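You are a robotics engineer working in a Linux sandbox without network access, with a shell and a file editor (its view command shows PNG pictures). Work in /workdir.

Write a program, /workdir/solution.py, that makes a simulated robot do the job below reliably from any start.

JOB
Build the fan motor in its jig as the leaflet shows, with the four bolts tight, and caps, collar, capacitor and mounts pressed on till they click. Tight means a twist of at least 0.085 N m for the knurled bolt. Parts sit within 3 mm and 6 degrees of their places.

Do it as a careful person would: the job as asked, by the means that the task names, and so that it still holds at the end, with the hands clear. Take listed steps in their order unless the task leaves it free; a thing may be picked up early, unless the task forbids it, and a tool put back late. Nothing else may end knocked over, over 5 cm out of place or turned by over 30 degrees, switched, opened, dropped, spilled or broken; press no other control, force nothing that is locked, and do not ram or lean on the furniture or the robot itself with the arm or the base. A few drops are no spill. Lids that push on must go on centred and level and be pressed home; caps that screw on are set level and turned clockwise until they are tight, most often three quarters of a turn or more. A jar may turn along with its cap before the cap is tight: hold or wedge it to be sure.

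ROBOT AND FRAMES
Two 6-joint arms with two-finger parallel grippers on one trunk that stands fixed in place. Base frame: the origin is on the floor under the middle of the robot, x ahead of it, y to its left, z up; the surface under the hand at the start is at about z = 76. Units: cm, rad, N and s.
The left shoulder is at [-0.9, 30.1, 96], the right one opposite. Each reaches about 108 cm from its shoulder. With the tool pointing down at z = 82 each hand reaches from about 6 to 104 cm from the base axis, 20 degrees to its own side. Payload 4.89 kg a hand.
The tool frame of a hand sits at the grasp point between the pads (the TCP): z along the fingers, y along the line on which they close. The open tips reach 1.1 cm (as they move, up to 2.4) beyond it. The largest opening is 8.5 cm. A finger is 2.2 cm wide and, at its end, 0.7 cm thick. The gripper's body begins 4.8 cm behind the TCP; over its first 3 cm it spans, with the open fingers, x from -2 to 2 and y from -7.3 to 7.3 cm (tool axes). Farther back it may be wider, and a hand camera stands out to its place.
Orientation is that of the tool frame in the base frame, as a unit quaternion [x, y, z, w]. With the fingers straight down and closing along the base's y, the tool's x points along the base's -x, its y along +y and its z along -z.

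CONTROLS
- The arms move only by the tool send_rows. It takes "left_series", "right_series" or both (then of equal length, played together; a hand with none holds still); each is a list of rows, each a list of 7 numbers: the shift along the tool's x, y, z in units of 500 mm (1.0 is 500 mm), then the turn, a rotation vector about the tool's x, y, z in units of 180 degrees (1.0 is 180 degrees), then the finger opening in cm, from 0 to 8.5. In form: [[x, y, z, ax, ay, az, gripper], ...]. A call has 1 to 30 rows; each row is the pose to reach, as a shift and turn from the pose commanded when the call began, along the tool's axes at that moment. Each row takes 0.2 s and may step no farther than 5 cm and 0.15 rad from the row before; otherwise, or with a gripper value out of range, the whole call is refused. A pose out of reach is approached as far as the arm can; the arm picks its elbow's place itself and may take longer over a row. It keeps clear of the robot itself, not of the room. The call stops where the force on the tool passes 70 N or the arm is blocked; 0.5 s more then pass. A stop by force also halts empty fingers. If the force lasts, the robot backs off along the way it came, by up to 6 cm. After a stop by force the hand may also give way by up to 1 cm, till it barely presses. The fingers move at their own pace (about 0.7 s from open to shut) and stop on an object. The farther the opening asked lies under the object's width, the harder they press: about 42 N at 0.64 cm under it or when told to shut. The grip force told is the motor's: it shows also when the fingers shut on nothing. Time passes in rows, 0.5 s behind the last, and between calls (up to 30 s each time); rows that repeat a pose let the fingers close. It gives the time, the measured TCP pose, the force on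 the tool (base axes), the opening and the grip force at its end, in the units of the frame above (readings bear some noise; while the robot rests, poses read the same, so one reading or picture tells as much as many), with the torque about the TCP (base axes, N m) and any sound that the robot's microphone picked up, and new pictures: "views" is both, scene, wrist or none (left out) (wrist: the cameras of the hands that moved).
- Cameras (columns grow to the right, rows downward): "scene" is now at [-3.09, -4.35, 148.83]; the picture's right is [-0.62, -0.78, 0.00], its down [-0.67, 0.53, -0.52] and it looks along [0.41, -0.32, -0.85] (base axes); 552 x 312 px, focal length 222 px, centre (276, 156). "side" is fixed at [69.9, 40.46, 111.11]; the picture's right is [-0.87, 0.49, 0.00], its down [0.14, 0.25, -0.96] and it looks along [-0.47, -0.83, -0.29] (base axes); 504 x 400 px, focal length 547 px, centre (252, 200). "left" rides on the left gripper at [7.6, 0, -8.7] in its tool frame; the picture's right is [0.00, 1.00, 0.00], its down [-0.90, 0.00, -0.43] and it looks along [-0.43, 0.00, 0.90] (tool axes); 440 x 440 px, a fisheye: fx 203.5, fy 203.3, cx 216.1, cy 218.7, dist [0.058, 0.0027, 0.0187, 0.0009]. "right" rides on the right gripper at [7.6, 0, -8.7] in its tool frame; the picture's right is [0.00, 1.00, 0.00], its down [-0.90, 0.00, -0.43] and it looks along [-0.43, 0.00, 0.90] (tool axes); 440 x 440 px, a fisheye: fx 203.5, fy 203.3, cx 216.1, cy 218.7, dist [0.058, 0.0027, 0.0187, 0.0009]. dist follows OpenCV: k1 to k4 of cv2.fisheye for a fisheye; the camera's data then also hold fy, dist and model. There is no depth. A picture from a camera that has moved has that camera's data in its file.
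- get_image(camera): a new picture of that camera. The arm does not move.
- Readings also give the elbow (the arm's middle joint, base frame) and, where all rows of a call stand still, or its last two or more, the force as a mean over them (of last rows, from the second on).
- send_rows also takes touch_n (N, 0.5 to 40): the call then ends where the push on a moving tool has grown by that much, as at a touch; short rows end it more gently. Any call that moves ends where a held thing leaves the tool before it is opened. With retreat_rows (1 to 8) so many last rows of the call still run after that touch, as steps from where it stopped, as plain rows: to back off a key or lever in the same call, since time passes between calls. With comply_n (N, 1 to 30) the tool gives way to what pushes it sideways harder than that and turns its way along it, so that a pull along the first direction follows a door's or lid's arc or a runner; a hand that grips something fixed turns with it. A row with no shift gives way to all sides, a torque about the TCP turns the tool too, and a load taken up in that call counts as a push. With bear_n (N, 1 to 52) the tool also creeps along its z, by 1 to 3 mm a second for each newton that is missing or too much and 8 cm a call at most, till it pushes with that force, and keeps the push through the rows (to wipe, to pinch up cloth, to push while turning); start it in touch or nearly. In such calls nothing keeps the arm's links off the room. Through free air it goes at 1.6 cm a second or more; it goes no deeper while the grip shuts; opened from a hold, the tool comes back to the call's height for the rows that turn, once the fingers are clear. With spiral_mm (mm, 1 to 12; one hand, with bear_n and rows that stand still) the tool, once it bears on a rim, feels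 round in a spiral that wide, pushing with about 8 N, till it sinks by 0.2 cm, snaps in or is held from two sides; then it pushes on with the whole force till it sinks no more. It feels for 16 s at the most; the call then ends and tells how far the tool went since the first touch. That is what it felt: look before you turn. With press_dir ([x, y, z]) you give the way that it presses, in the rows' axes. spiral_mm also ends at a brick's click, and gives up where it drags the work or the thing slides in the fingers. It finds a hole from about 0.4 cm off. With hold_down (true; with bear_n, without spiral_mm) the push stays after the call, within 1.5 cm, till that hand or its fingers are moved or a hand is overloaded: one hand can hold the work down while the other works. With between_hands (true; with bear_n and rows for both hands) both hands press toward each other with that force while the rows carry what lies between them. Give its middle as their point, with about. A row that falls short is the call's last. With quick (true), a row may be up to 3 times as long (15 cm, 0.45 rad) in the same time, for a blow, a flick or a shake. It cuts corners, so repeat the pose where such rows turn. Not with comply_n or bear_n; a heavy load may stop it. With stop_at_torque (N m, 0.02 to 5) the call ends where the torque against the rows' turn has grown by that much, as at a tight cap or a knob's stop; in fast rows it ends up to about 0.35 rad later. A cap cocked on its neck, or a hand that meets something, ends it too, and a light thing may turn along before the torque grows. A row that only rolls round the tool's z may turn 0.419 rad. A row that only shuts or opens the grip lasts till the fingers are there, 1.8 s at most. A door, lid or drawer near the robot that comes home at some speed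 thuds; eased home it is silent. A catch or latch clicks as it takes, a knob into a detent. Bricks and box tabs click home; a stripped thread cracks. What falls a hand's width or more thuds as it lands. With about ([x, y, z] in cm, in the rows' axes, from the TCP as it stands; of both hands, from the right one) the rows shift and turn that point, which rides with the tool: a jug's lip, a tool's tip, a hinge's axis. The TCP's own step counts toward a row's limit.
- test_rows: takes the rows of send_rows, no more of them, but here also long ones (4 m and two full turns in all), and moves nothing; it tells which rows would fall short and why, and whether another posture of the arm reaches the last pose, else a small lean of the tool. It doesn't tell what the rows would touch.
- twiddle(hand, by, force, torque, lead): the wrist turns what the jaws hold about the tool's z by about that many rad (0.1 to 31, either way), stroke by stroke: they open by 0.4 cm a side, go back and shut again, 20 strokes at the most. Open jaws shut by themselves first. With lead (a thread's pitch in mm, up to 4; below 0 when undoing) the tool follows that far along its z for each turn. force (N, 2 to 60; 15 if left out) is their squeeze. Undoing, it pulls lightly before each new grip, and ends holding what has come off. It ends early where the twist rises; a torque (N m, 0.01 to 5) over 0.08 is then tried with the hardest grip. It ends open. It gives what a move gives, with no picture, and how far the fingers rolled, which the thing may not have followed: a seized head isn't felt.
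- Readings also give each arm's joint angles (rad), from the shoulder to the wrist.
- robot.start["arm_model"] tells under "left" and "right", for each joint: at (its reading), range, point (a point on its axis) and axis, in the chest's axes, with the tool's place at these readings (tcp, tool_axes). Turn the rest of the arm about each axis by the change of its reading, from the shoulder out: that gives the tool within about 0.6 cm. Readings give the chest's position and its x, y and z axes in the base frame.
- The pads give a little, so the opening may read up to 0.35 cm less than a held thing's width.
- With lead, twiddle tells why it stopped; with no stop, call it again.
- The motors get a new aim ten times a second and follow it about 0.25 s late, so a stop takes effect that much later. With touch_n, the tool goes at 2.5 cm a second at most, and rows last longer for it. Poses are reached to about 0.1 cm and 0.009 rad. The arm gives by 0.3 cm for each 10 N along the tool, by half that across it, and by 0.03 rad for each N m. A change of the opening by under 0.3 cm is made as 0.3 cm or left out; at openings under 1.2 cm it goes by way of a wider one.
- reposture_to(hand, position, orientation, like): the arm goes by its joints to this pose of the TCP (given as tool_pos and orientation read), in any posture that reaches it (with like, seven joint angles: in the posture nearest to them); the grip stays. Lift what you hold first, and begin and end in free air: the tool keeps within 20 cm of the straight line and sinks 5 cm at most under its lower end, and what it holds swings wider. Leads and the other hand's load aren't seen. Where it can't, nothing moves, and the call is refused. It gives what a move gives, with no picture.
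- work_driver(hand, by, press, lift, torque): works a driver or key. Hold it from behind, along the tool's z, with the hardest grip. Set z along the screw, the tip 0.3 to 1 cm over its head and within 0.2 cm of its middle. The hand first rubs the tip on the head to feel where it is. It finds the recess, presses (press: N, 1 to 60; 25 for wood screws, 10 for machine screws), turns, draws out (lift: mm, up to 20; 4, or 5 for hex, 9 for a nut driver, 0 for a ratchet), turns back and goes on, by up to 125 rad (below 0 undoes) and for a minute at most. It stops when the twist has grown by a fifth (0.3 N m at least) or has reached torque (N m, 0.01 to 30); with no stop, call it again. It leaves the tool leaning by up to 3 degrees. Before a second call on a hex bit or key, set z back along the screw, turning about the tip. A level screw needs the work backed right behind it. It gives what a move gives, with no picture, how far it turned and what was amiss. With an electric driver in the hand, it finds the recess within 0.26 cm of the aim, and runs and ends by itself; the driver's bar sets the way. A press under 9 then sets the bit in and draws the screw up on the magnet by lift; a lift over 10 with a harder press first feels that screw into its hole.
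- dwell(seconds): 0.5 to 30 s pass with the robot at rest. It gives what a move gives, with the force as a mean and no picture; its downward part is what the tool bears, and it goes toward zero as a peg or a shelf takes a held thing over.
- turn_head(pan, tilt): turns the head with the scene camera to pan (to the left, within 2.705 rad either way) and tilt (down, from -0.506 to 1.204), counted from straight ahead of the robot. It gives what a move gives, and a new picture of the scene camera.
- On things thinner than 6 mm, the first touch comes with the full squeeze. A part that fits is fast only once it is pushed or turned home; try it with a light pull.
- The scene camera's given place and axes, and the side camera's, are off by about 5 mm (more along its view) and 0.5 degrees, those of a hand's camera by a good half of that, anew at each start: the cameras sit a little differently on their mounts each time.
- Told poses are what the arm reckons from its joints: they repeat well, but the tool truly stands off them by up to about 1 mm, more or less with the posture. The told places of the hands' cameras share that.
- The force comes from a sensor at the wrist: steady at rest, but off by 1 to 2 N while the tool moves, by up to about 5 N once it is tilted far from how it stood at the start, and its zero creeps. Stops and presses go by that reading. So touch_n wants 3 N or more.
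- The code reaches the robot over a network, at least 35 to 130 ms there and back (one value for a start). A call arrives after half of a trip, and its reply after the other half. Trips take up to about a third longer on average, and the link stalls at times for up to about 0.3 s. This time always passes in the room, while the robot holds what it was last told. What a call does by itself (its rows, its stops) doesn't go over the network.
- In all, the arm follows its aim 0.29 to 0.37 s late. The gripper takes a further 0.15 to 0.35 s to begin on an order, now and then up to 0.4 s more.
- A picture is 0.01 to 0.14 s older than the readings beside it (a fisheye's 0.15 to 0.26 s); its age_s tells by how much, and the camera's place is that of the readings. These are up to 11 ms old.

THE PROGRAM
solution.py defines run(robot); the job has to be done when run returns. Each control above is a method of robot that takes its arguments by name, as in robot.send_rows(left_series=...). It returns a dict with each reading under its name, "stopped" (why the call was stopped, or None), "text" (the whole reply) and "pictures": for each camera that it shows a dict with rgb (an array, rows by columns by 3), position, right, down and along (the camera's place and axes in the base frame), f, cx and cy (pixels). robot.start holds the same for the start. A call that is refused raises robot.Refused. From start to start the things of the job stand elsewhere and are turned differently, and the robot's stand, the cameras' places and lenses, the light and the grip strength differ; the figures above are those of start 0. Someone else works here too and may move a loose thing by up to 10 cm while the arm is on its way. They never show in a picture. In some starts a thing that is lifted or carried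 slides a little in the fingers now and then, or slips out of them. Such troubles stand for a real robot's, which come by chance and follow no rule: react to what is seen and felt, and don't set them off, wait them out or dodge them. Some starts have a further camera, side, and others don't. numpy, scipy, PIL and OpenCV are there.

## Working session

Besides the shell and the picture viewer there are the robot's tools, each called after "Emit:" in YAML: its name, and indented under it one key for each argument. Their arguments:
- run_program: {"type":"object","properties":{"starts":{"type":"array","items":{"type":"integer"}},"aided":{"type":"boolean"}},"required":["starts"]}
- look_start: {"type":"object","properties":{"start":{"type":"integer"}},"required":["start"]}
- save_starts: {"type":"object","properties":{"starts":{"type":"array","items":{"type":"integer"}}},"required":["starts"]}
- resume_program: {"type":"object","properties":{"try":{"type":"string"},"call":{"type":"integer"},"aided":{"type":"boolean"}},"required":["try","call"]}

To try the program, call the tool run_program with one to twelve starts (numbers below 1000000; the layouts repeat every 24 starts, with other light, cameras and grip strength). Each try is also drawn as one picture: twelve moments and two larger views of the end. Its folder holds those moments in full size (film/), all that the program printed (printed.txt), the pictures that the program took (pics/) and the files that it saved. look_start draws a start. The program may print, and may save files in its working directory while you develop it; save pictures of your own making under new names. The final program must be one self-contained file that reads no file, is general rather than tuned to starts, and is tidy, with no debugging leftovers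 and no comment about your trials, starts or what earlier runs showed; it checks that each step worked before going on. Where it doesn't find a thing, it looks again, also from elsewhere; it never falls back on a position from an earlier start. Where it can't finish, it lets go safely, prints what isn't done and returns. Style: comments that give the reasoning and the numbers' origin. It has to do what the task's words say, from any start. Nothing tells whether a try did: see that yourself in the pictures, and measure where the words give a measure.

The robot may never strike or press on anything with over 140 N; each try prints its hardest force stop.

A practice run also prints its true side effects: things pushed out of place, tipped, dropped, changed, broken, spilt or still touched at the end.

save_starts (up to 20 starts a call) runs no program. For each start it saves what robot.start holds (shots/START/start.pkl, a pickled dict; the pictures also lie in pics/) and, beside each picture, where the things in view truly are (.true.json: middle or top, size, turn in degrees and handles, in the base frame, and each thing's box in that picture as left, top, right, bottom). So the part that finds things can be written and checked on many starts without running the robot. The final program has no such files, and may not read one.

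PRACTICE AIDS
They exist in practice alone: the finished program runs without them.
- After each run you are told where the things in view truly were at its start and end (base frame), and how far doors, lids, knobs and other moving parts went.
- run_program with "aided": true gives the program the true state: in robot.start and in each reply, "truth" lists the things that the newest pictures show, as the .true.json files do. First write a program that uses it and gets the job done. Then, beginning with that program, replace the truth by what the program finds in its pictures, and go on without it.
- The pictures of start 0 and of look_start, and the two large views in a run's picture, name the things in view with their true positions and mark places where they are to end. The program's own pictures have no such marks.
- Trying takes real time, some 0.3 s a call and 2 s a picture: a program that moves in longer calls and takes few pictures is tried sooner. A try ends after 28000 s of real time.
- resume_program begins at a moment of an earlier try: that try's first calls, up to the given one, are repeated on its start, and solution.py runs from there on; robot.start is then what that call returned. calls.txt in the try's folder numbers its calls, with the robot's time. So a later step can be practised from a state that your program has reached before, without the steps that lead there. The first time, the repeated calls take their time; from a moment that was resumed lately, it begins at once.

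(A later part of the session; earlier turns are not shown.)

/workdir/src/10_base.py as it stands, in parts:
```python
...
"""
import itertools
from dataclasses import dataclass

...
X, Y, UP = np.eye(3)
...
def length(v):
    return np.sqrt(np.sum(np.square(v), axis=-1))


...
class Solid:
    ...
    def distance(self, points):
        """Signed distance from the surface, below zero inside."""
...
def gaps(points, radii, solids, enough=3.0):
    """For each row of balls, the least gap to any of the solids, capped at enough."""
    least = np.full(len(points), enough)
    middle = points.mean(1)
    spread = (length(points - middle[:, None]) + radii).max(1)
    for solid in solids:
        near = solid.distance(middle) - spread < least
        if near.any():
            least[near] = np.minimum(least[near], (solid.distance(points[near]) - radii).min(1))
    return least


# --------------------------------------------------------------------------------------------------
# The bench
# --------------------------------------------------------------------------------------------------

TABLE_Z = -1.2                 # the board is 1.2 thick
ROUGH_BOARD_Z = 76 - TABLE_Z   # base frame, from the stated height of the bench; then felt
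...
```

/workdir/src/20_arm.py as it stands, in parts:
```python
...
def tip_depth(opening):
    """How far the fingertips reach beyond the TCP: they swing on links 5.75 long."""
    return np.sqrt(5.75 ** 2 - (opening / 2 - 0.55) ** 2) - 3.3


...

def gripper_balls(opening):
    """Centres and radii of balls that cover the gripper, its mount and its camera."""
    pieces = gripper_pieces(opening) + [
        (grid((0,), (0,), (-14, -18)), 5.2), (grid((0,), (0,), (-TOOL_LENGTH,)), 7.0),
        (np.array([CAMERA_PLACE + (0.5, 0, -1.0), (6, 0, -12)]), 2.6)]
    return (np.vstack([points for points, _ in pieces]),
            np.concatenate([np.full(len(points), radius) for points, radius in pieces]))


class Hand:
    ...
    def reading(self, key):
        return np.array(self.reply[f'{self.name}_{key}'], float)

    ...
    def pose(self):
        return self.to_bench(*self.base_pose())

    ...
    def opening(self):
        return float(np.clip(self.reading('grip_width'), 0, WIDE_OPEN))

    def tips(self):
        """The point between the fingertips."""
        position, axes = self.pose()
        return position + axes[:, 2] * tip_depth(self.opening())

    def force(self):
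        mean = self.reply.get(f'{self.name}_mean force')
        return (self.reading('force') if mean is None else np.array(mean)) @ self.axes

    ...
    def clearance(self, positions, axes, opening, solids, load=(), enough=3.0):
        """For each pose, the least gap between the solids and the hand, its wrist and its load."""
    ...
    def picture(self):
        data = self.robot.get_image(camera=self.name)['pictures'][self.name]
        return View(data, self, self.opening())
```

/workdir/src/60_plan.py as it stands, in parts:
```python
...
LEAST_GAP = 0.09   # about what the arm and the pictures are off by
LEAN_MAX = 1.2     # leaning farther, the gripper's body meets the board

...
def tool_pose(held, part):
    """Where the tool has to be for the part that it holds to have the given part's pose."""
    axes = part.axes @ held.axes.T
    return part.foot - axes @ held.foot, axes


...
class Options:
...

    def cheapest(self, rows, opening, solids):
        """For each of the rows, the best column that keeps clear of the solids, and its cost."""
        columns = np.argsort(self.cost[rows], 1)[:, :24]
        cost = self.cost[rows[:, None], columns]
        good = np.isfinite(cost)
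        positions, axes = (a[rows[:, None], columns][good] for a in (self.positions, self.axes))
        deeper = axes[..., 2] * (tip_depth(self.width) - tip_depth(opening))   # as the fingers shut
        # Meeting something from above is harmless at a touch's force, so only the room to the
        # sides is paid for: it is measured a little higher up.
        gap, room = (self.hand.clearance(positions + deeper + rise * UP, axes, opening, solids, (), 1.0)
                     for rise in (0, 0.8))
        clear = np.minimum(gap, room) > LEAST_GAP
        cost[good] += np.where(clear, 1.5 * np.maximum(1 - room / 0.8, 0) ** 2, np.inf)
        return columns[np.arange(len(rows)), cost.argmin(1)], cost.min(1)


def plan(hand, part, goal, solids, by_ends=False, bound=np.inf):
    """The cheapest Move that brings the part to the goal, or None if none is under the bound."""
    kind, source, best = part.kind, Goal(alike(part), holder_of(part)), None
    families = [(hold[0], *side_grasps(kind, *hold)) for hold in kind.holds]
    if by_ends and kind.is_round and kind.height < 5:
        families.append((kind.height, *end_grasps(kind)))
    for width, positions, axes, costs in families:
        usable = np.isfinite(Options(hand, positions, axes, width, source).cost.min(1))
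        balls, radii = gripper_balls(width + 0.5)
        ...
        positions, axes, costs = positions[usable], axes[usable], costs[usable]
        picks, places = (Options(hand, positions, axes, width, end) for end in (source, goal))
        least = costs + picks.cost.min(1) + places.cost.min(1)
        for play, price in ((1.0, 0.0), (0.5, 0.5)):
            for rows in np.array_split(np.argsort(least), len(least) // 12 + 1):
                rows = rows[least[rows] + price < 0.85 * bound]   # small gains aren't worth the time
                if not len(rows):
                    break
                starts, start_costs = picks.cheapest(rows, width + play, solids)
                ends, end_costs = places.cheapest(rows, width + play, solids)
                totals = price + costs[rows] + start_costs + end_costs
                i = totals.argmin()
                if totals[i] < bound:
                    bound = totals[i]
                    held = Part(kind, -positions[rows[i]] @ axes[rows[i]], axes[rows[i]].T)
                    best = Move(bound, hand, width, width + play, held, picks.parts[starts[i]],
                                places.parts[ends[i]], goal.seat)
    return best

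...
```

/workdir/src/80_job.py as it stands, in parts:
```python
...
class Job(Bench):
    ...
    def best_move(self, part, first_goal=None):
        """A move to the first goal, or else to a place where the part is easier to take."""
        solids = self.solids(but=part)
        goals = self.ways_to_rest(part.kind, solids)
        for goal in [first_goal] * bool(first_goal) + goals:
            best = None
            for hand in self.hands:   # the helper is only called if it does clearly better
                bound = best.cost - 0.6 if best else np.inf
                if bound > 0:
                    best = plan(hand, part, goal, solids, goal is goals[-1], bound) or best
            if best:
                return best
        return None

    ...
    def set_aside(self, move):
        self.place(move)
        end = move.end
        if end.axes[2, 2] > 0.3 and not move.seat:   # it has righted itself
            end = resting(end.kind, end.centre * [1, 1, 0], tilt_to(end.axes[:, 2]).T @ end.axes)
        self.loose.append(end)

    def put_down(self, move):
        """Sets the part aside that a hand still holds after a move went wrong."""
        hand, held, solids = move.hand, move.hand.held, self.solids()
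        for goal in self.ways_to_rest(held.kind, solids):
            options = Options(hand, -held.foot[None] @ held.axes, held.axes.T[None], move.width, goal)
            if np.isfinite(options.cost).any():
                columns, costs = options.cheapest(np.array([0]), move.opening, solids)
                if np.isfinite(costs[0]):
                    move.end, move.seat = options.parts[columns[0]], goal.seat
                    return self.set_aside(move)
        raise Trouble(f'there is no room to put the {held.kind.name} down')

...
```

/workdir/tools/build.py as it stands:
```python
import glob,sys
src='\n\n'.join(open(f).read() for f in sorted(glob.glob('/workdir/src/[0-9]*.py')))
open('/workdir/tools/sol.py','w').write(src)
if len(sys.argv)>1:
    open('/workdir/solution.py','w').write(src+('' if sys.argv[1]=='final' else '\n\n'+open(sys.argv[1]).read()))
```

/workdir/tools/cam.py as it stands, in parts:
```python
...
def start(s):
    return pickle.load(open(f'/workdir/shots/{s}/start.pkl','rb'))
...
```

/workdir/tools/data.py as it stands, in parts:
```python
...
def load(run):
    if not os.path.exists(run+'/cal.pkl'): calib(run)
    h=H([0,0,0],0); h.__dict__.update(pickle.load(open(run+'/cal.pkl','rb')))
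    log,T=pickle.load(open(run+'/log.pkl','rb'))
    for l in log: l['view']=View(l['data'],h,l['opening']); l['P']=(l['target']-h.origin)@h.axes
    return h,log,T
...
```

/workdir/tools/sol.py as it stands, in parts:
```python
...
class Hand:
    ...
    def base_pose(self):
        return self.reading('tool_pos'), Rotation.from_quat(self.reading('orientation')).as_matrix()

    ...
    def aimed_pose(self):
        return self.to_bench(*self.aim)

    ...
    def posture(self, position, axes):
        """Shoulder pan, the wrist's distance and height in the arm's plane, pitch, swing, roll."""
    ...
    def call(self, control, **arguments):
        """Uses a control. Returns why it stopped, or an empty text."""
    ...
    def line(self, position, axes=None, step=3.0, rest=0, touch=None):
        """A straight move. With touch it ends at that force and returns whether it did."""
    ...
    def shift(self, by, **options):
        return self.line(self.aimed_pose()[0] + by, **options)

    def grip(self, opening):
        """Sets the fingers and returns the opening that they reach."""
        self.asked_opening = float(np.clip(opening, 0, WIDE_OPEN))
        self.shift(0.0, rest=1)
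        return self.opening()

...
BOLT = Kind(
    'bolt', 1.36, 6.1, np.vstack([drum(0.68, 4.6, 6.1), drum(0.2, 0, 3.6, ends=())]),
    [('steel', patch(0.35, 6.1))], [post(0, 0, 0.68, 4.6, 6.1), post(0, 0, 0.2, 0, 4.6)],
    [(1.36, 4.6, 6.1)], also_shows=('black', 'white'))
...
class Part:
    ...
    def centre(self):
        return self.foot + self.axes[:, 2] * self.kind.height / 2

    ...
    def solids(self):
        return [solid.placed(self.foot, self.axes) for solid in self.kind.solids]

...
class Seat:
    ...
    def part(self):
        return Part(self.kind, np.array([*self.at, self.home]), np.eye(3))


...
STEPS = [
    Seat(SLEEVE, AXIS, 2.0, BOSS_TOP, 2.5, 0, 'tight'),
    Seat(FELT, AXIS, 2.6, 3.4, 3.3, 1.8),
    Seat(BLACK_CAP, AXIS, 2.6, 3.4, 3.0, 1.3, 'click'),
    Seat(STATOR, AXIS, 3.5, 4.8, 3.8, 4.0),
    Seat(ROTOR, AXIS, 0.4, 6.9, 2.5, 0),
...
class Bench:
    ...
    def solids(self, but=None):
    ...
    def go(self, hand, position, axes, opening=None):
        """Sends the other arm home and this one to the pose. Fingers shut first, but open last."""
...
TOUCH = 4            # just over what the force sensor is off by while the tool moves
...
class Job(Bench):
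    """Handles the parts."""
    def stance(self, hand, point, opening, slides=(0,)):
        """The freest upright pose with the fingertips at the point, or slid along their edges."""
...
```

```bash
cd /workdir && df -h /workdir | tail -1; python3 - <<'E'
p='/workdir/src/20_arm.py'; s=open(p).read()
s=s.replace("def gripper_balls(opening):","@functools.cache\ndef gripper_balls(opening):")
open(p,'w').write(s)
p='/workdir/src/10_base.py'; s=open(p).read()
s=s.replace("import itertools\n","import functools\n")
old=s[s.index("    least = np.full(len(points), enough)"):s.index("# ----",s.index("    least = np.full(len(points), enough)"))]
s=s.replace(old,'''    least = np.full(len(points), enough)
    middle = points.mean(1)
    spread = (length(points - middle[:, None]) + radii).max(1)
    # Bounding spheres rule most of the solids out at once.
    apart = (length(middle[:, None] - [solid.centre for solid in solids]) - spread[:, None]
             - length([solid.half for solid in solids]))
    for index in np.flatnonzero((apart < enough).any(0)):
        near = solids[index].distance(middle) - spread < least
        if near.any():
            gap = solids[index].distance(points[near]) - radii
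            least[near] = np.minimum(least[near], gap.min(1))
    return least


''')
open(p,'w').write(s)
p='/workdir/src/60_plan.py'; s=open(p).read()
old=s[s.index("        positions, axes = (a[rows[:, None], columns][good]"):s.index("        return columns[np.arange(len(rows))")]
s=s.replace(old,'''        positions, axes = self.positions[rows[:, None], columns], self.axes[rows[:, None], columns]
        positions += axes[..., 2] * (tip_depth(self.width) - tip_depth(opening))   # as they shut
        # Meeting something from above is harmless at a touch's force, so only the room to the
        # sides is paid for: it is measured a little higher up.
        for rise, wanted, price in ((0, 2 * LEAST_GAP, 0), (0.8, 0.8, 1.5)):
            good = np.isfinite(cost)
            if good.any():
                gap = self.hand.clearance(positions[good] + rise * UP, axes[good], opening, solids,
                                          enough=wanted)
                cost[good] += np.where(gap > LEAST_GAP, price * (1 - gap / wanted) ** 2, np.inf)
''').replace("""        cost = self.cost[rows[:, None], columns]
        good = np.isfinite(cost)
""","""        cost = self.cost[rows[:, None], columns]
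        cost[cost > budgets[:, None]] = np.inf
""").replace("def cheapest(self, rows, opening, solids):","def cheapest(self, rows, budgets, opening, solids):")
s=s.replace("""                starts, start_costs = picks.cheapest(rows, width + play, solids)
                ends, end_costs = places.cheapest(rows, width + play, solids)
""","""                budgets = bound - price - costs[rows]
                starts, start_costs = picks.cheapest(rows, budgets, width + play, solids)
                ends, end_costs = places.cheapest(rows, budgets - start_costs, width + play, solids)
""").replace("by_ends=False, bound=np.inf","by_ends, bound").replace("LEAN_MAX = 1.2 ","COST_MAX = 12.0    # an easy move costs under 1, standing a small ring up about 4\nLEAN_MAX = 1.2 ")
open(p,'w').write(s)
p='/workdir/src/80_job.py'; s=open(p).read()
s=s.replace("best.cost - 0.6 if best else np.inf","best.cost - 0.6 if best else COST_MAX")
s=s.replace("""            if np.isfinite(options.cost).any():
                columns, costs = options.cheapest(np.array([0]), move.opening, solids)
                if np.isfinite(costs[0]):
                    move.end, move.seat = options.parts[columns[0]], goal.seat
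                    return self.set_aside(move)
""","""            columns, costs = options.cheapest(np.array([0]), np.array([COST_MAX]), move.opening, solids)
            if np.isfinite(costs[0]):
                move.end, move.seat = options.parts[columns[0]], goal.seat
                return self.set_aside(move)
""")
open(p,'w').write(s)
E
cat > tools/dev.py <<'E'
# ---- development wrapper ----
import pickle as _pk, time as _tm, os as _os, traceback as _tb, builtins as _bi
np.set_printoptions(precision=2,suppress=True,linewidth=200)
_KN={s.kind.name:s.kind for s in STEPS}; _TN={'black cap':'black','brass cap':'brass'}
class _P(_pk.Pickler):
    def persistent_id(s,o): return o.name if isinstance(o,Kind) else None
class _U(_pk.Unpickler):
    def persistent_load(s,n): return _KN[n]
def _dump(o,f): _P(open(f,'wb')).dump(o)
def _pt(p): return None if p is None else (p.kind,p.foot,p.axes,p.score)
class _G: n=0; t=0; truth=[]; pics=[]; tag=''; job=None; stop=None; t0=_tm.time()
def _log(*a):
    with open('log.txt','a') as f: _bi.print(_G.n,'%.0f'%_G.t,*a,file=f)
def print(*a): _log('PRINT',*a); _bi.print(_G.n,*a)
class _Proxy:
    def __init__(s,r): s.r=r; s.start=r.start; s.Refused=r.Refused
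    def __getattr__(s,k):
        def f(**a):
            try: r=getattr(s.r,k)(**a)
            except s.Refused as e: _log('REFUSED',k,e); raise
            _G.n+=1; _G.t=r.get('time',_G.t)
            if r.get('pictures'): _G.truth=r.get('truth',[])
            ex=[l[:230] for l in r['text'].split('\n') if l and not l.startswith(('left_','right_','chest','time','head','left joints','right joints','truth'))]
            if k!='get_image' and ex and not (len(ex)<3 and 'as was asked' in ' '.join(ex) and 'heard' not in ' '.join(ex)): _log('   ',k,{x:a[x] for x in a if 'series' not in x and x!='press_dir'},*ex)
            return r
        return f
def _terr(hand,p):
    c=[((t['centre']-hand.origin)@hand.axes-p.centre,t['tilt']) for t in _G.truth if _TN.get(p.kind.name,p.kind.name) in t['name']]
    return 'TRUE%s T%d'%min(c,key=lambda e:length(e[0])) if c else ''
def _ps(p): return '%s %s T%.0f s%.2f'%(p.kind.name,p.centre,np.degrees(np.arccos(np.clip(p.axes[2,2],-1,1))),p.score)
def _wrap(cls,name):
    def d(f):
        o=getattr(cls,name); setattr(cls,name,lambda s,*a,**k:f(o,s,*a,**k))
    return d
@_wrap(Hand,'picture')
def _(o,s):
    v=o(s); _G.pics.append(dict(n=_G.n,tag=_G.tag,hand=s.name,data={k:x for k,x in v.data.items() if k!='rgb'},opening=v.opening,frame=(s.origin,s.axes,s.camera_error,s.balance),held=_pt(s.held),truth=_G.truth)); return v
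@_wrap(Hand,'bear')
def _(o,s,*a,**k):
    r=o(s,*a,**k); _log('   bear',a,s.tips(),s.force(),s.opening()); return r
@_wrap(Hand,'line')
def _(o,s,*a,**k):
    if k.get('touch') and s.held and _G.tag=='place' and _INHAND:
        s.picture(); _G.tag='placing'; p,ax=s.pose(); _log('   inhand',_terr(s,Part(s.held.kind,p+ax@s.held.foot,ax@s.held.axes)),'w',s.opening())
    r=o(s,*a,**k)
    if k.get('touch') and (r or s.held):
        p,ax=s.pose(); _log('   touch',r,*(('foot',p+ax@s.held.foot) if s.held else ('tips',s.tips())),s.force())
    return r
_INHAND=True
@_wrap(Bench,'take_stock')
def _(o,s,*a):
    _G.tag='survey'; o(s,*a); _log('STOCK',len(s.loose),'/',len(s.steps),' | '.join('%s(%.0f,%.0f T%.0f %.2f)'%(p.kind.name[:5],*p.centre[:2],np.degrees(np.arccos(np.clip(p.axes[2,2],-1,1))),p.score) for p in s.loose))
@_wrap(Bench,'examine')
def _(o,s,p):
    _G.tag=p.kind.name; r=o(s,p); _log(' exam',_ps(r[0]),_terr(s.hands[0],r[0])); return r
@_wrap(Job,'pick')
def _(o,s,m,p,v):
    L=[np.degrees(np.arccos(np.clip(-tool_pose(m.held,e)[1][2,2],-1,1))) for e in (m.start,m.end)]
    _log(' pick',m.hand.name,'c%.1f L%.0f/%.0f op%.1f'%(m.cost,*L,m.opening-m.width),'held',m.held.foot-[0,0,tip_depth(m.width)],'to',m.end.foot,'T%.0f'%np.degrees(np.arccos(min(1,m.end.axes[2,2]))))
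    o(s,m,p,v); _log('   w',m.hand.opening(),m.hand.reading('gripper_force'),'miss',m.held.foot-m.hand.held.foot)
@_wrap(Job,'place')
def _(o,s,m,*a,**k):
    _G.tag='place'; return o(s,m,*a,**k)
@_wrap(Job,'do_step')
def _(o,s,seat):
    i=STEPS.index(seat); _log('STEP',i,seat.kind.name,'real %.0f'%(_tm.time()-_G.t0),'cpu %.0f'%_tm.process_time())
    _dump(dict(hands=[{k:x for k,x in h.__dict__.items() if k not in('robot','reply')} for h in s.hands],unparked=[h.name for h in s.unparked],i=i,loose=s.loose and [_pt(p) for p in s.loose],n=_G.n),'state_%d.pkl'%_G.n)
    if i==_G.stop: raise SystemExit
    o(s,seat)
@_wrap(Job,'settle_in')
def _(o,s):
    _G.job=s
    if _RESUME:
        st=_U(open('/workdir/runs/%s/state_%d.pkl'%_RESUME[:2],'rb')).load(); r=s.robot.dwell(seconds=0.5); H={h.name:h for h in s.hands}
        for d in st['hands']: H[d['name']].__dict__.update(d); H[d['name']].reply=r
        s.hands=[H[d['name']] for d in st['hands']]; s.unparked=[H[n] for n in st['unparked']]; s.steps=STEPS[st['i']:]; s.fitted=[x.part() for x in STEPS[:st['i']]]
        s.loose=st['loose'] and [Part(*p) for p in st['loose']]; _G.n=st['n']+1; _G.stop=_RESUME[2]
    else:
        o(s)
        for h in s.hands: _log('FRAME',h.name,h.origin,np.degrees(np.arctan2(h.axes[1,0],h.axes[0,0])).round(2),h.camera_error*[1,1,1,100,100,100])
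_RESUME=None
_run=run
def run(robot):
    if 'right_tool_pos' not in robot.start: robot.start.update(robot.dwell(seconds=0.5))
    try: _run(_Proxy(robot))
    except SystemExit: pass
    except Exception: print(_tb.format_exc()[-700:])
    finally: _dump(_G.pics,'pics.pkl'); _log('END real %.0f cpu %.0f'%(_tm.time()-_G.t0,_tm.process_time()))
E
python3 tools/build.py tools/dev.py; ./py tools/tplan.py | tr '|' '\n' | grep -vE " [0-2]s $| [0-2]s$"
```

```text
/dev/vda        252G  1.9G   80G   3% /
_start0 
 sleev r c0.7 L0/0 5s 
 rotor r c0.1 L0/0 3s 
 sleev r c0.7 L0/0 3s 
 rubbe>T0 l c0.1 L0/0 12s 
_start1 
 sleev r c0.6 L0/0 3s 
 sleev r c0.6 L0/0 5s 
_start6 
 sleev r c0.7 L0/0 5s 
 nylon>T90 r c3.5 L45/0 tight 3s 
 sleev r c0.7 L0/0 5s 
 capac>T0 r c5.2 L53/38 tight 5s 
start21 
 sleev l c0.7 L0/0 3s 
 rotor>T0 l c3.8 L23/68 5s 
 sleev l c0.6 L0/0 3s 
```

Emit:
run_program:
  starts: [7,0]
  aided: true

```text
start 7: the program ran to its end; ended at 1531 s after 492 calls; force stops 0; side effects: om rear tipped; om mount0 on the floor; om rear was pushed out of place; picture: runs/021_start7/film.png
truly, at the start (base frame, cm): sleeve bearing middle [53.4, 2.9, 77.9], turned 81.0 degrees; felt ring middle [54.1, -3.2, 78.3], turned -45.0 degrees; stator middle [60.1, 5.7, 78.9], turned -45.0 degrees; rotor middle [56.2, 14.1, 83.5], turned 32.0 degrees; nylon spacer middle [62.0, -18.1, 77.7], turned 26.0 degrees; fibre washer middle [56.6, -10.6, 78.1], turned -45.0 degrees; front bracket middle [84.3, -13.5, 78.7], turned -25.0 degrees; sleeve bearing middle [43.6, 0.7, 77.9], turned 130.0 degrees; felt ring middle [49.9, 1.1, 78.3], turned -45.0 degrees; black bearing cap middle [52.0, -8.0, 77.7], turned 55.0 degrees; knurled bolt middle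 [81.2, -29.8, 80.3], turned -45.0 degrees; knurled bolt middle [84.3, -26.7, 80.3], turned -45.0 degrees; knurled bolt middle [87.5, -23.5, 80.3], turned -45.0 degrees; knurled bolt middle [90.7, -20.3, 80.3], turned -45.0 degrees; brass bearing cap middle [67.4, -17.3, 77.7], turned -42.0 degrees; shaft collar middle [61.0, -10.1, 77.6], turned 120.0 degrees
truly, at the end (base frame, cm): sleeve bearing middle [72.3, -15.9, 81.7], turned -36.0 degrees; felt ring middle [72.0, -16.2, 81.7], turned -61.0 degrees; stator middle [70.5, -17.5, 82.0], turned -51.0 degrees; rotor middle [69.3, -18.7, 82.1], turned -44.0 degrees; nylon spacer middle [69.1, -18.8, 82.0], turned -48.0 degrees; fibre washer middle [68.6, -19.2, 82.1], turned -66.0 degrees; front bracket middle [69.0, -18.9, 82.1], turned -51.0 degrees; sleeve bearing middle [67.7, -20.1, 82.2], turned 117.0 degrees; felt ring middle [50.6, -1.4, 78.3], turned -45.0 degrees; black bearing cap middle [72.0, -16.2, 81.7], turned -45.0 degrees; knurled bolt middle [80.9, -34.6, 82.6], turned 142.0 degrees; knurled bolt middle [69.0, -17.6, 85.4], turned -43.0 degrees; knurled bolt middle [69.8, -19.4, 78.7], turned -60.0 degrees; knurled bolt middle [67.0, -16.1, 81.2], turned -68.0 degrees; brass bearing cap middle [67.6, -21.8, 77.8], turned -64.0 degrees; shaft collar middle [61.8, -12.5, 77.6], turned 120.0 degrees
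314 Trying again: the bolt does not get tight ().
336 Trying again: the fingers met something on their way to the bolt.
375 Trying again: the bolt is not where it seemed to be.
397 Trying again: the bolt has moved.
403 Trying again: the bolt is not where it seemed to be.
435 Trying again: the bolt is not where it seemed to be.
485 Trying again: the fingers shut to 1.79 cm on the bolt.
491 Trying again: the bolt is not where it seemed to be.
491 Stopped: the bolt could not be fitted. Not done: bolt, bolt, felt ring, brass cap, collar, capacitor, rubber mount, rubber mount

start 0: the program ran to its end; ended at 128 s after 57 calls; force stops 0; side effects: none; picture: runs/021_start0/film.png
truly, at the start (base frame, cm): sleeve bearing middle [24.9, -24.0, 76.7], turned 131.0 degrees; felt ring middle [36.0, -25.5, 78.3], turned -90.0 degrees; stator middle [48.5, -4.5, 77.7], turned 5.0 degrees; rotor middle [49.0, -22.9, 83.5], turned -90.0 degrees; nylon spacer middle [36.6, -15.3, 77.7], turned -151.0 degrees; fibre washer middle [32.5, -32.5, 78.1], turned -90.0 degrees; front bracket middle [51.1, -49.8, 78.7], turned -158.0 degrees; sleeve bearing middle [27.1, -11.9, 77.9], turned -159.0 degrees; felt ring middle [36.0, -19.5, 78.3], turned -90.0 degrees; black bearing cap middle [37.3, -31.0, 77.7], turned -162.0 degrees; knurled bolt middle [36.2, -63.5, 80.3], turned -90.0 degrees; knurled bolt middle [40.7, -63.5, 80.3], turned -90.0 degrees; knurled bolt middle [45.2, -63.5, 80.3], turned -90.0 degrees; knurled bolt middle [49.7, -63.5, 80.3], turned -90.0 degrees; brass bearing cap middle [27.4, -50.5, 77.7], turned -109.0 degrees; shaft collar middle [43.2, -25.0, 77.6], turned -137.0 degrees
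truly, at the end (base frame, cm): sleeve bearing middle [24.9, -24.0, 76.7], turned 131.0 degrees; felt ring middle [36.0, -25.5, 78.3], turned -90.0 degrees; stator middle [48.5, -4.5, 77.7], turned 5.0 degrees; rotor middle [49.0, -22.9, 83.5], turned -90.0 degrees; nylon spacer middle [36.6, -15.3, 77.7], turned -151.0 degrees; fibre washer middle [32.5, -32.5, 78.1], turned -90.0 degrees; front bracket middle [51.1, -49.8, 78.7], turned -158.0 degrees; sleeve bearing middle [27.1, -11.9, 77.9], turned -159.0 degrees; felt ring middle [36.0, -19.5, 78.3], turned -90.0 degrees; black bearing cap middle [37.3, -31.0, 77.7], turned -162.0 degrees; knurled bolt middle [36.2, -63.5, 80.3], turned -90.0 degrees; knurled bolt middle [40.7, -63.5, 80.3], turned -90.0 degrees; knurled bolt middle [45.2, -63.5, 80.3], turned -90.0 degrees; knurled bolt middle [49.7, -63.5, 80.3], turned -90.0 degrees; brass bearing cap middle [27.4, -50.5, 77.7], turned -109.0 degrees; shaft collar middle [43.2, -25.0, 77.6], turned -137.0 degrees
47 Trying again: out of reach.
48 Trying again: out of reach.
49 Trying again: out of reach.
50 Trying again: out of reach.
51 Trying again: out of reach.
52 Trying again: out of reach.
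53 Trying again: out of reach.
54 Trying again: out of reach.
55 Trying again: out of reach.
56 Trying again: out of reach.
56 Stopped: the sleeve bearing could not be fitted. Not done: sleeve bearing, felt ring, black cap, stator, rotor, nylon spacer, fibre washer, front bracket, sleeve bearing, bolt, bolt, bolt, bolt, felt ring, brass cap, collar, capacitor, rubber mount, rubber mount
57 Traceback (most recent call last):
  File "solution.py", line 1791, in run
    try: _run(_Proxy(robot))
         ~~~~^^^^^^^^^^^^^^^
  File "solution.py", line 1704, in run
    hand.park(job.solids())
    ~~~~~~~~~^^^^^^^^^^^^^^
  File "solution.py", line 433, in park
    self.travel(*self.to_bench(np.array([28.0, -68, 120]) * self.mirror, DOWNWARD), solids)
    ~~~~~~~~~~~^^^^^^^^^^^^^^^^^^^^^^^^^^^^^^^^^^^^^^^^^^^^^^^^^^^^^^^^^^^^^^^^^^^^^^^^^^^^
  File "solution.py", line 427, in travel
    self.send(way[3::3], way_axes[3::3], rest=2)
    ~~~~~~~~~^^^^^^^^^^^^^^^^^^^^^^^^^^^^^^^^^^^
  File "solution.py", line 353, in send
    raise Trouble(stop)
<run_path>.Trouble: out of reach
```

```bash
cd /workdir; wc -l solution.py; cut -c1-330 runs/021_start7/log.txt | head -150
```

```text
1794 solution.py
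15 33 STOCK 19 / 19 stato(2,15 T0 1.17) | front(5,-16 T0 0.97) | rotor(5,23 T0 1.00) | capac(-8,-2 T90 1.17) | black(-13,10 T0 1.26) | brass(-9,-7 T0 1.31) | bolt(-8,-26 T0 1.04) | bolt(-4,-26 T0 1.00) | bolt(1,-25 T0 1.03) | bolt(5,-25 T0 1.01) | felt (-9,12 T0 1.23) | felt (-8,18 T0 1.28) | colla(-8,3 T0 1.32) | rubbe(-2,7 T0 
29 75    touch True tips [-0.02 -0.03  2.7 ] [0.  0.  0.6]
44 107 FRAME right [68.92 -5.95 77.2 ] 45.19 [ 0.17  0.22 -0.64 -0.07 -0.06  0.07]
44 107 FRAME left [68.97 -6.01 77.21] 44.84 [ 0.21 -0.01  0.94  0.22 -0.17  0.09]
44 107 STEP 0 sleeve bearing real 103 cpu 27
50 127  exam sleeve bearing [-4.67 17.29  0.7 ] T0 s1.15 TRUE[ 0.   -0.04 -0.  ] T0
50 127  pick right c0.6 L0/0 op1.0 held [0.   0.   0.75] to [0. 0. 2.] T0
57 139    w 1.47 32.3 miss [ 0.02  0.   -0.04]
59 141    inhand TRUE[-0.06  0.02 -0.  ] T0 w 1.47
60 144    touch True foot [ 0.02 -0.    2.44] [ 0.07 -0.21  0.8 ]
64 150    touch True tips [0.01 0.03 3.81] [-0.21 -0.35  1.3 ]
65 152    bear (20,) [ 0.04 -0.    3.39] [-1.43  0.13 15.67] 0.0
66 153 STEP 1 felt ring real 159 cpu 31
68 155  exam felt ring [-8.46 12.51  1.1 ] T0 s1.20 TRUE[-0.04 -0.06 -0.  ] T0
68 155  pick right c0.0 L0/0 op1.0 held [0. 0. 0.] to [0.  0.  2.6] T0
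75 164    w 2.3 3.5 miss [-0.    0.   -0.02]
77 167    inhand TRUE[-0.1  -0.09 -0.05] T0 w 2.3
78 169    touch True foot [ 0.   -0.03  3.2 ] [-0.5  -0.07 -0.1 ]
82 174    touch True tips [-0.01 -0.04  3.17] [-0.28  0.    1.6 ]
83 176 STEP 2 black cap real 194 cpu 32
87 182  exam black cap [-13.35  10.48   0.53] T0 s1.27 TRUE[-0.03  0.08 -0.03] T0
87 182  pick right c0.1 L0/0 op1.0 held [0.   0.   0.23] to [0.  0.  2.6] T0
94 192    w 3.23 31.0 miss [ 0.01  0.   -0.03]
96 195    inhand TRUE[-0.01 -0.06  0.02] T0 w 3.23
97 197    touch True foot [0.05 0.02 2.72] [-0.14 -0.14  0.3 ]
101 205    touch True tips [-0.02 -0.01  3.77] [-0.57 -0.28  1.3 ]
102 207    bear (20,) [-0.02 -0.03  3.73] [-2.35  0.26 17.45] 1.34
103 209     send_rows {'bear_n': 30, 'comply_n': 1} heard: snap
103 209    bear (30,) [-0.04 -0.03  3.61] [-1.5  -0.12 28.3 ] 1.34
104 210 STEP 3 stator real 244 cpu 33
108 218  exam stator [ 2.07 14.46  1.7 ] T0 s1.18 TRUE[-0.03  0.01 -0.  ] T0
108 218  pick right c0.0 L0/0 op1.0 held [0.  0.  0.4] to [0.  0.  3.5] T0
115 230    w 6.21 33.4 miss [0.04 0.   0.04]
117 232    inhand TRUE[-0.02  0.03 -0.03] T0 w 6.21
118 235    touch True foot [-0.01 -0.    3.55] [-0.57  0.   -4.6 ]
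122 242    touch True tips [0.   0.01 6.87] [-0.28 -0.14  0.8 ]
123 242 STEP 4 rotor real 284 cpu 34
129 250  exam rotor [ 5.26 23.18  6.35] T0 s1.00 TRUE[-0.   -0.02 -0.05] T0
129 250  pick right c0.0 L0/0 op1.0 held [0.   0.   9.79] to [0.  0.  0.4] T0
135 265    w 0.8 36.9 miss [ 0.01  0.   -0.02]
137 267    inhand TRUE[ 0.04 -0.08 -0.  ] T0 w 0.8
139 275    touch True foot [ 0.02 -0.06  0.44] [-0.71 -0.56 -2.1 ]
143 281    touch True tips [-0.01  0.04 13.09] [-0.21 -0.21  0.7 ]
144 282 STEP 5 nylon spacer real 341 cpu 42
148 289  exam nylon spacer [-13.48  -3.68   0.5 ] T0 s1.26 TRUE[-0.02  0.03 -0.  ] T0
148 289  pick right c0.5 L0/0 op1.0 held [0.  0.  0.5] to [0.  0.  6.5] T0
155 299    w 1.47 23.6 miss [-0.01  0.   -0.02]
157 302    inhand TRUE[-0.05 -0.    0.03] T1 w 1.47
159 310    touch True foot [0.03 0.04 6.53] [-0.57 -0.56  0.2 ]
163 321    touch True tips [0.01 0.01 7.5 ] [-0.78 -0.35  0.7 ]
164 323 STEP 6 fibre washer real 407 cpu 44
166 325  exam fibre washer [-11.97   5.49   0.9 ] T0 s1.28 TRUE[-0.01 -0.02 -0.  ] T0
166 325  pick right c0.0 L0/0 op1.0 held [ 0.    0.   -0.33] to [0.  0.  7.5] T0
173 334    w 1.89 17.7 miss [ 0.01  0.   -0.05]
175 337    inhand TRUE[-0.09  0.02  0.02] T0 w 1.89
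176 344    touch True foot [ 0.04 -0.04  7.52] [-0.43 -0.42  0.4 ]
180 353    touch True tips [-0.03  0.04  7.7 ] [-0.14 -0.28  0.3 ]
181 355 STEP 7 front bracket real 472 cpu 45
187 366  exam front bracket [  5.46 -16.22   1.76] T3 s0.95 TRUE[ 0.02 -0.01 -0.26] T0
187 366  pick right c0.1 L3/0 op1.0 held [0.   0.   1.35] to [ -1.9 -15.    0. ] T0
194 378    w 6.21 32.5 miss [-0.06  0.   -0.02]
196 380    inhand TRUE[-0.02 -0.02 -0.18] T2 w 6.21
197 383    touch True foot [ -1.92 -15.05   0.37] [-0.5  -0.49 -0.2 ]
205 394  exam front bracket [ -1.9  -15.     1.55] T0 s0.98 TRUE[-0.04 -0.01 -0.05] T0
205 394  pick right c0.1 L0/0 op1.0 held [0.   0.   1.35] to [0.  0.  5.7] T0
211 405    w 6.21 32.7 miss [ 0.01  0.   -0.04]
213 409    inhand TRUE[-0.09 -0.05  0.01] T0 w 6.21
215 418    touch True foot [ 0.02 -0.    5.7 ] [-0.43 -0.56  0.2 ]
219 427    touch True tips [ 0.02 -0.01  8.8 ] [-0.14 -0.28  1.  ]
220 428 STEP 8 sleeve bearing real 567 cpu 53
224 436  exam sleeve bearing [-13.1   22.63   0.7 ] T0 s1.04 TRUE[-0.03  0.02 -0.  ] T0
224 436  pick right c0.6 L0/0 op1.0 held [0.   0.   0.75] to [0.  0.  8.2] T0
231 449    w 1.47 32.9 miss [-0.05  0.   -0.01]
233 453    inhand TRUE[-0.02 -0.02 -0.05] T0 w 1.47
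234 455    touch True foot [ 0.1  -0.02 12.71] [-0.43 -0.71 -2.  ]
238 461    touch True tips [ 0.   -0.   13.95] [-0.07 -0.49 -0.5 ]
239 463    bear (20,) [ 0.14 -0.02 13.09] [-0.26 -0.68 13.08] 0.8
240 465    bear (20,) [ 0.07 -0.05 12.17] [-0.15 -0.67 15.37] 0.8
241 468    bear (20,) [ 0.08 -0.03 11.31] [-0.12 -0.68 15.34] 0.8
242 470    bear (20,) [ 0.15 -0.03 10.54] [-0.43 -0.73 15.48] 0.8
243 472    bear (20,) [ 0.09 -0.04 10.  ] [-0.99 -0.69 17.03] 0.83
244 474    bear (20,) [ 0.09 -0.05  9.56] [-0.6  -0.47 18.19] 0.83
245 476 STEP 9 bolt real 703 cpu 58
247 479  exam bolt [  0.69 -25.52   3.15] T0 s1.16 TRUE[-0.05 -0.03 -0.05] T0
247 479  pick right c0.1 L0/0 op1.0 held [0.   0.   4.77] to [-2.45 -2.45  3.6 ] T0
254 489    w 1.31 28.6 miss [0.01 0.   0.04]
256 492    inhand TRUE[ 0.05 -0.03 -0.  ] T0 w 1.31
257 497    touch True foot [-2.49 -2.47  4.02] [-0.21 -0.49 -0.1 ]
262 566     twiddle {'hand': 'right', 'by': 25, 'lead': 0.7, 'force': 20, 'torque': 0.11} fingers rolled: 19.548 strokes: 7
263 627     twiddle {'hand': 'right', 'by': 25, 'lead': 0.7, 'force': 20, 'torque': 0.11} fingers rolled: 15.708 strokes: 6
264 651     twiddle {'hand': 'right', 'by': 25, 'lead': 0.7, 'force': 20, 'torque': 0.11} fingers rolled: 2.269 strokes: 3 stopped: the twist at the wrist rose to the torque asked for
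268 657    touch True tips [-2.41 -2.47  9.7 ] [-0.43 -0.28  0.1 ]
269 658 STEP 10 bolt real 1298 cpu 60
271 660  exam bolt [ -3.79 -25.61   3.15] T0 s1.05 TRUE[-0.1   0.08 -0.05] T0
271 660  pick right c0.1 L0/0 op1.0 held [0.   0.   4.77] to [2.45 2.45 3.6 ] T0
278 671    w 1.31 29.7 miss [-0.04  0.   -0.04]
280 674    inhand TRUE[-0.14 -0.06  0.03] T0 w 1.31
281 680    touch True foot [2.52 2.46 4.04] [-0.64 -0.63 -0.3 ]
286 749     twiddle {'hand': 'right', 'by': 25, 'lead': 0.7, 'force': 20, 'torque': 0.11} fingers rolled: 19.199 strokes: 7
287 810     twiddle {'hand': 'right', 'by': 25, 'lead': 0.7, 'force': 20, 'torque': 0.11} fingers rolled: 15.708 strokes: 6
288 834     twiddle {'hand': 'right', 'by': 25, 'lead': 0.7, 'force': 20, 'torque': 0.11} fingers rolled: 2.286 strokes: 3 stopped: the twist at the wrist rose to the torque asked for
292 839    touch True tips [2.44 2.39 9.7 ] [-0.92 -0.21  0.4 ]
293 840 STEP 11 bolt real 1807 cpu 62
295 844  exam bolt [  5.3  -25.54   3.15] T0 s1.11 TRUE[-0.14 -0.02 -0.05] T0
295 844  pick right c0.1 L0/0 op1.0 held [0.   0.   4.77] to [-2.45  2.45  3.6 ] T0
302 856    w 1.34 30.0 miss [ 0.03  0.   -0.03]
304 859    inhand TRUE[-0.1  -0.01 -0.02] T0 w 1.34
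305 864    touch True foot [-2.43  2.45  4.02] [-0.78  0.07  1.  ]
310 933     twiddle {'hand': 'right', 'by': 25, 'lead': 0.7, 'force': 20, 'torque': 0.11} fingers rolled: 18.326 strokes: 7
311 1007     twiddle {'hand': 'right', 'by': 25, 'lead': 0.7, 'force': 20, 'torque': 0.11} fingers rolled: 9.861 strokes: 6
312 1075     twiddle {'hand': 'right', 'by': 25, 'lead': 0.7, 'force': 20, 'torque': 0.11} fingers rolled: 3.752 strokes: 4
314 1077 PRINT Trying again: the bolt does not get tight ().
316 1080  exam bolt [ -7.97 -25.24   3.15] T0 s1.07 TRUE[ 0.05 -0.06 -0.05] T0
316 1080  pick right c0.1 L0/0 op1.0 held [0.   0.   4.77] to [-2.45  2.45  3.6 ] T0
323 1090    w 1.34 30.5 miss [ 0.03  0.   -0.02]
325 1096    inhand TRUE[-0.01  0.01  0.06] T0 w 1.34
326 1097    touch True foot [-2.54  2.43  9.68] [-0.21 -0.64  0.7 ]
327 1108     send_rows {'bear_n': 10, 'spiral_mm': 3} the right tool went since the first touch: [-0.26, -0.53, -4.72] stopped in row 8 (right hand): it sank and bears again, or is held from two sides; the commanded pose is now the measured one
327 1108    bear (10, 3) [-3.11  2.33  9.73] [-1.03 -0.31  5.7 ] 1.31
329 1110    touch True foot [-3.1   2.36  4.98] [-0.28 -0.14  0.2 ]
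330 1125     send_rows {'bear_n': 10, 'spiral_mm': 4} the right tool went since the first touch: [-0.21, -0.77, -0.59] stopped in row 8 (right hand): it sank and bears again, or is held from two sides; the commanded pose is now the measured one
330 1125    bear (10, 4) [-3.8   1.92  9.15] [-1.65  0.15  7.35] 1.31
332 1127    touch True foot [-3.73  1.96  4.37] [-0.85 -0.42  0.5 ]
336 1133    touch True tips [-2.37  2.49  9.54] [-0.57 -0.14 -0.6 ]
336 1133 PRINT Trying again: the fingers met something on their way to the bolt.
350 1151 STOCK 8 / 8 capac(-9,-3 T90 1.18) | brass(-9,-7 T0 1.14) | bolt(-5,-3 T15 0.94) | bolt(7,-25 T17 0.80) | felt (-8,19 T0 1.26) | colla(-8,3 T0 1.35) | rubbe(-2,7 T0 1.22) | rubbe(-20,-6 T90 1.16)
356 1175  exam bolt [-2.38 -3.52  0.72] T80 s0.98 TRUE[-2.34  1.96 -0.02] T90
356 1175  pick right c4.2 L20/60 op1.0 held [-5.56  0.    2.41] to [ -8.25 -25.5    0.1 ] T0
363 1189    w 1.54 35.5 miss [0.02 0.   0.01]
365 1194    inhand TRUE[-2.27 -0.79  2.43] T88 w 1.54
366 1200    touch False foot [ -8.22 -25.52  -0.05] [-2.26 -0.13  0.  ]
375 1217 PRINT Trying again: the bolt is not where it seemed to be.
389 1240 STOCK 8 / 8 capac(-9,-4 T90 1.20) | brass(-9,-7 T0 1.13) | bolt(-8,-25 T0 0.93) | bolt(2,-5 T36 0.80) | felt (-8,19 T0 1.21) | colla(-8,3 T0 1.29) | rubbe(-2,7 T90 1.14) | rubbe(-20,-6 T90 1.12)
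395 1258  exam bolt [ 2.   -5.2   2.92] T26 s0.84 TRUE[-4.04  2.92  3.68] T0
395 1258  pick right c0.6 L16/10 op1.0 held [0.86 0.   4.6 ] to [ -3.75 -25.5    0.1 ] T0
397 1263 PRINT Trying again: the bolt has moved.
403 1275 PRINT Trying again: the bolt is not where it seemed to be.
429 1338 STOCK 8 / 8 capac(-9,-4 T90 1.23) | brass(-9,-7 T0 1.30) | bolt(-8,-25 T0 0.87) | bolt(-1,7 T31 0.80) | felt (-8,19 T0 1.24) | colla(-8,3 T0 1.33) | rubbe(-2,7 T0 1.21) | rubbe(-20,-6 T90 1.12)
435 1364 PRINT Trying again: the bolt is not where it seemed to be.
449 1385 STOCK 8 / 8 capac(-9,-4 T90 1.20) | brass(-9,-7 T0 1.21) | bolt(-8,-26 T0 0.88) | bolt(-1,6 T58 0.84) | felt (-8,19 T0 1.27) | colla(-8,3 T0 1.33) | rubbe(-2,7 T0 1.21) | rubbe(-20,-6 T90 1.09)
455 1402  exam bolt [-1.26  7.07 -0.53] T32 s0.79 TRUE[-1.19 -4.39  7.33] T7
460 1444  exam rubber mount [-2.07  7.13  0.6 ] T0 s1.16 
460 1444  pick right c0.3 L0/0 op1.0 held [-0.85  0.    0.1 ] to [ 6.8 14.   0. ] T0
467 1458    w 1.44 14.2 miss [-0.05  0.    0.03]
469 1463    inhand  w 1.44
470 1465    touch False foot [ 6.79 13.99 -0.04] [-0.5  -0.07  1.3 ]
478 1481  exam bolt [-0.73  4.59 -0.24] T33 s0.78 TRUE[-1.72 -1.92  7.04] T7
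478 1481  pick right c2.3 L27/10 op1.0 held [-0.99  0.    5.64] to [ -3.75 -25.5    0.1 ] T0
482 1505    touch True tips [0.02 5.97 2.24] [-1.9   1.66  4.96]
485 1509 PRINT Trying again: the fingers shut to 1.79 cm on the bolt.
```

```bash
cd /workdir && cut -c1-600 runs/021_start0/log.txt | head -9
```

```text
15 27 STOCK 19 / 19 stato(4,33 T0 1.17) | front(7,-12 T0 1.07) | rotor(5,15 T0 0.97) | capac(-10,-3 T90 1.23) | black(-7,7 T0 1.31) | brass(-17,-12 T0 1.30) | bolt(-8,-26 T0 1.06) | bolt(-4,-26 T0 1.06) | bolt(1,-25 T0 1.03) | bolt(5,-25 T0 1.06) | felt (-8,12 T0 1.29) | felt (-9,18 T0 1.29) | colla(-1,13 T0 1.38) | rubbe(0,-21 T0 1.27) | rubbe(-18,-0 T0 1.24) | sleev(-20,14 T0 1.07) | sleev(-17,26 T0 1.14) | nylon(-8,23 T0 1.31) | fibre(-12,5 T0 1.26)
29 72    touch True tips [-0.07 -0.    2.59] [-1.5  0.4  5. ]
46 115 FRAME right [ 44.48 -38.02  77.17] 0.05 [ 0.31  0.05 -0.05  0.21 -0.06  0.07]
46 115 FRAME left [ 44.49 -38.01  77.12] 0.01 [ 0.29 -0.33 -0.12  0.27 -0.17 -0.04]
46 115 STEP 0 sleeve bearing real 108 cpu 27
47 118     send_rows {} left hand out of reach, approached as far as the arm can: row 4 (row 4: the arm would meet the other arm; short by 1.7 cm and 0.0 rad)
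47 118 PRINT Trying again: out of reach.
48 119     send_rows {} left hand out of reach, approached as far as the arm can: row 1 (row 1: the arm would meet the other arm; short by 3.9 cm and 0.0 rad)
48 119 PRINT Trying again: out of reach.
```

```bash
cd /workdir && cat tools/dev.py > tmp/dev1.py && cat >> tmp/dev1.py <<'E'
_RESUME=('021_start7',245,10)
def _tighten(s,seat):
    hand,op=s.hands[0],BOLT.width+0.8
    position,axes=s.stance(hand,np.array([*seat.at,9.2]),op)
    s.go(hand,position+2*UP,axes,op); hand.line(position,step=0.4,rest=2,touch=TOUCH)
    def T(): return np.array(hand.reply.get(hand.name+'_mean torque',hand.reading('ft_torque')))
    def show(t): _log('  ',t,hand.tips(),'F',hand.force(),'T %.3f'%T()[2],'w',hand.opening(),hand.reading('gripper_force'),'j6',hand.reading('joint angles')[5],'roll %.2f'%hand.posture(*hand.pose())[5])
    def roll(by,step,rest=0,**k):
        p,a=hand.aimed_pose(); n=int(abs(by)/step)+1
        rows=[[0,0,0,0,0,((by*(i+1)/n+np.pi)%(2*np.pi)-np.pi)/np.pi,hand.asked_opening] for i in range(n)]
        st=hand.call('send_rows',**{hand.name+'_series':rows+rows[-1:]*rest},**k); hand.aim=hand.base_pose(); return st
    show('start'); roll(0.3,0.4); show('+0.3')
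    for k in range(8):
        r=hand.posture(*hand.pose())[5]
        roll(-(2.9-r),0.415); show('back'); hand.grip(BOLT.width-0.6); show('grip')
        st=roll(5.8,0.415,stop_at_torque=0.05); show('fwd')
        if st: break
        hand.grip(op)
    hand.grip(op); roll(-2.5,0.415,rest=3); show('free'); _log(list(hand.reply)); hand.grip(0); show('hard')
    for k in range(8): roll(0.08,0.05,rest=3); show('step')
    roll(0.6,0.05,stop_at_torque=0.05); show('slow')
    hand.grip(op); show('open')
    hand.call('twiddle',hand=hand.name,by=2,lead=0.7,force=20,torque=0.095); hand.aim=hand.base_pose(); show('tw')
    hand.grip(op); hand.shift(2.5*UP)
Job.tighten=_tighten
Job.put_down=lambda s,m: exit()
E
python3 tools/build.py tmp/dev1.py; ls runs/021_start7 | head -30
```

```text
calls.txt
film
film.png
log.txt
pics
pics.pkl
printed.txt
solution.py
state_104.pkl
state_123.pkl
state_144.pkl
state_164.pkl
state_181.pkl
state_220.pkl
state_245.pkl
state_269.pkl
state_293.pkl
state_44.pkl
state_66.pkl
state_83.pkl
```

Emit:
resume_program:
  try: "021_start7"
  call: 245
  aided: true

```text
start 7: the program ran to its end; ended at 623 s after 64 calls; force stops 0; side effects: none; picture: runs/022_start7/film.png
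truly, at the start (base frame, cm): sleeve bearing middle [53.4, 2.9, 77.9], turned 81.0 degrees; felt ring middle [54.1, -3.2, 78.3], turned -45.0 degrees; stator middle [60.1, 5.7, 78.9], turned -45.0 degrees; rotor middle [56.2, 14.1, 83.5], turned 32.0 degrees; nylon spacer middle [62.0, -18.1, 77.7], turned 26.0 degrees; fibre washer middle [56.6, -10.6, 78.1], turned -45.0 degrees; front bracket middle [84.3, -13.5, 78.7], turned -25.0 degrees; sleeve bearing middle [43.6, 0.7, 77.9], turned 130.0 degrees; felt ring middle [49.9, 1.1, 78.3], turned -45.0 degrees; black bearing cap middle [52.0, -8.0, 77.7], turned 55.0 degrees; knurled bolt middle [81.2, -29.8, 80.3], turned -45.0 degrees; knurled bolt middle [84.3, -26.7, 80.3], turned -45.0 degrees; knurled bolt middle [87.5, -23.5, 80.3], turned -45.0 degrees; knurled bolt middle [90.7, -20.3, 80.3], turned -45.0 degrees; brass bearing cap middle [67.4, -17.3, 77.7], turned -42.0 degrees; shaft collar middle [61.0, -10.1, 77.6], turned 120.0 degrees
truly, at the end (base frame, cm): sleeve bearing middle [69.0, -6.0, 79.9], turned 50.0 degrees; felt ring middle [69.0, -5.9, 80.1], turned -76.0 degrees; stator middle [69.0, -6.0, 82.4], turned -46.0 degrees; rotor middle [68.9, -6.0, 83.9], turned 15.0 degrees; nylon spacer middle [68.9, -5.9, 84.2], turned 10.0 degrees; fibre washer middle [68.9, -6.0, 84.8], turned -46.0 degrees; front bracket middle [68.9, -6.0, 84.4], turned -46.0 degrees; sleeve bearing middle [68.9, -6.0, 86.1], turned 84.0 degrees; felt ring middle [49.9, 1.1, 78.3], turned -45.0 degrees; black bearing cap middle [68.9, -6.0, 80.3], turned 10.0 degrees; knurled bolt middle [81.2, -29.8, 80.3], turned -45.0 degrees; knurled bolt middle [84.3, -26.7, 80.3], turned -45.0 degrees; knurled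 bolt middle [68.9, -9.4, 83.8], turned -93.0 degrees; knurled bolt middle [90.7, -20.3, 80.3], turned -45.0 degrees; brass bearing cap middle [67.4, -17.3, 77.7], turned -42.0 degrees; shaft collar middle [61.0, -10.1, 77.6], turned 120.0 degrees
```

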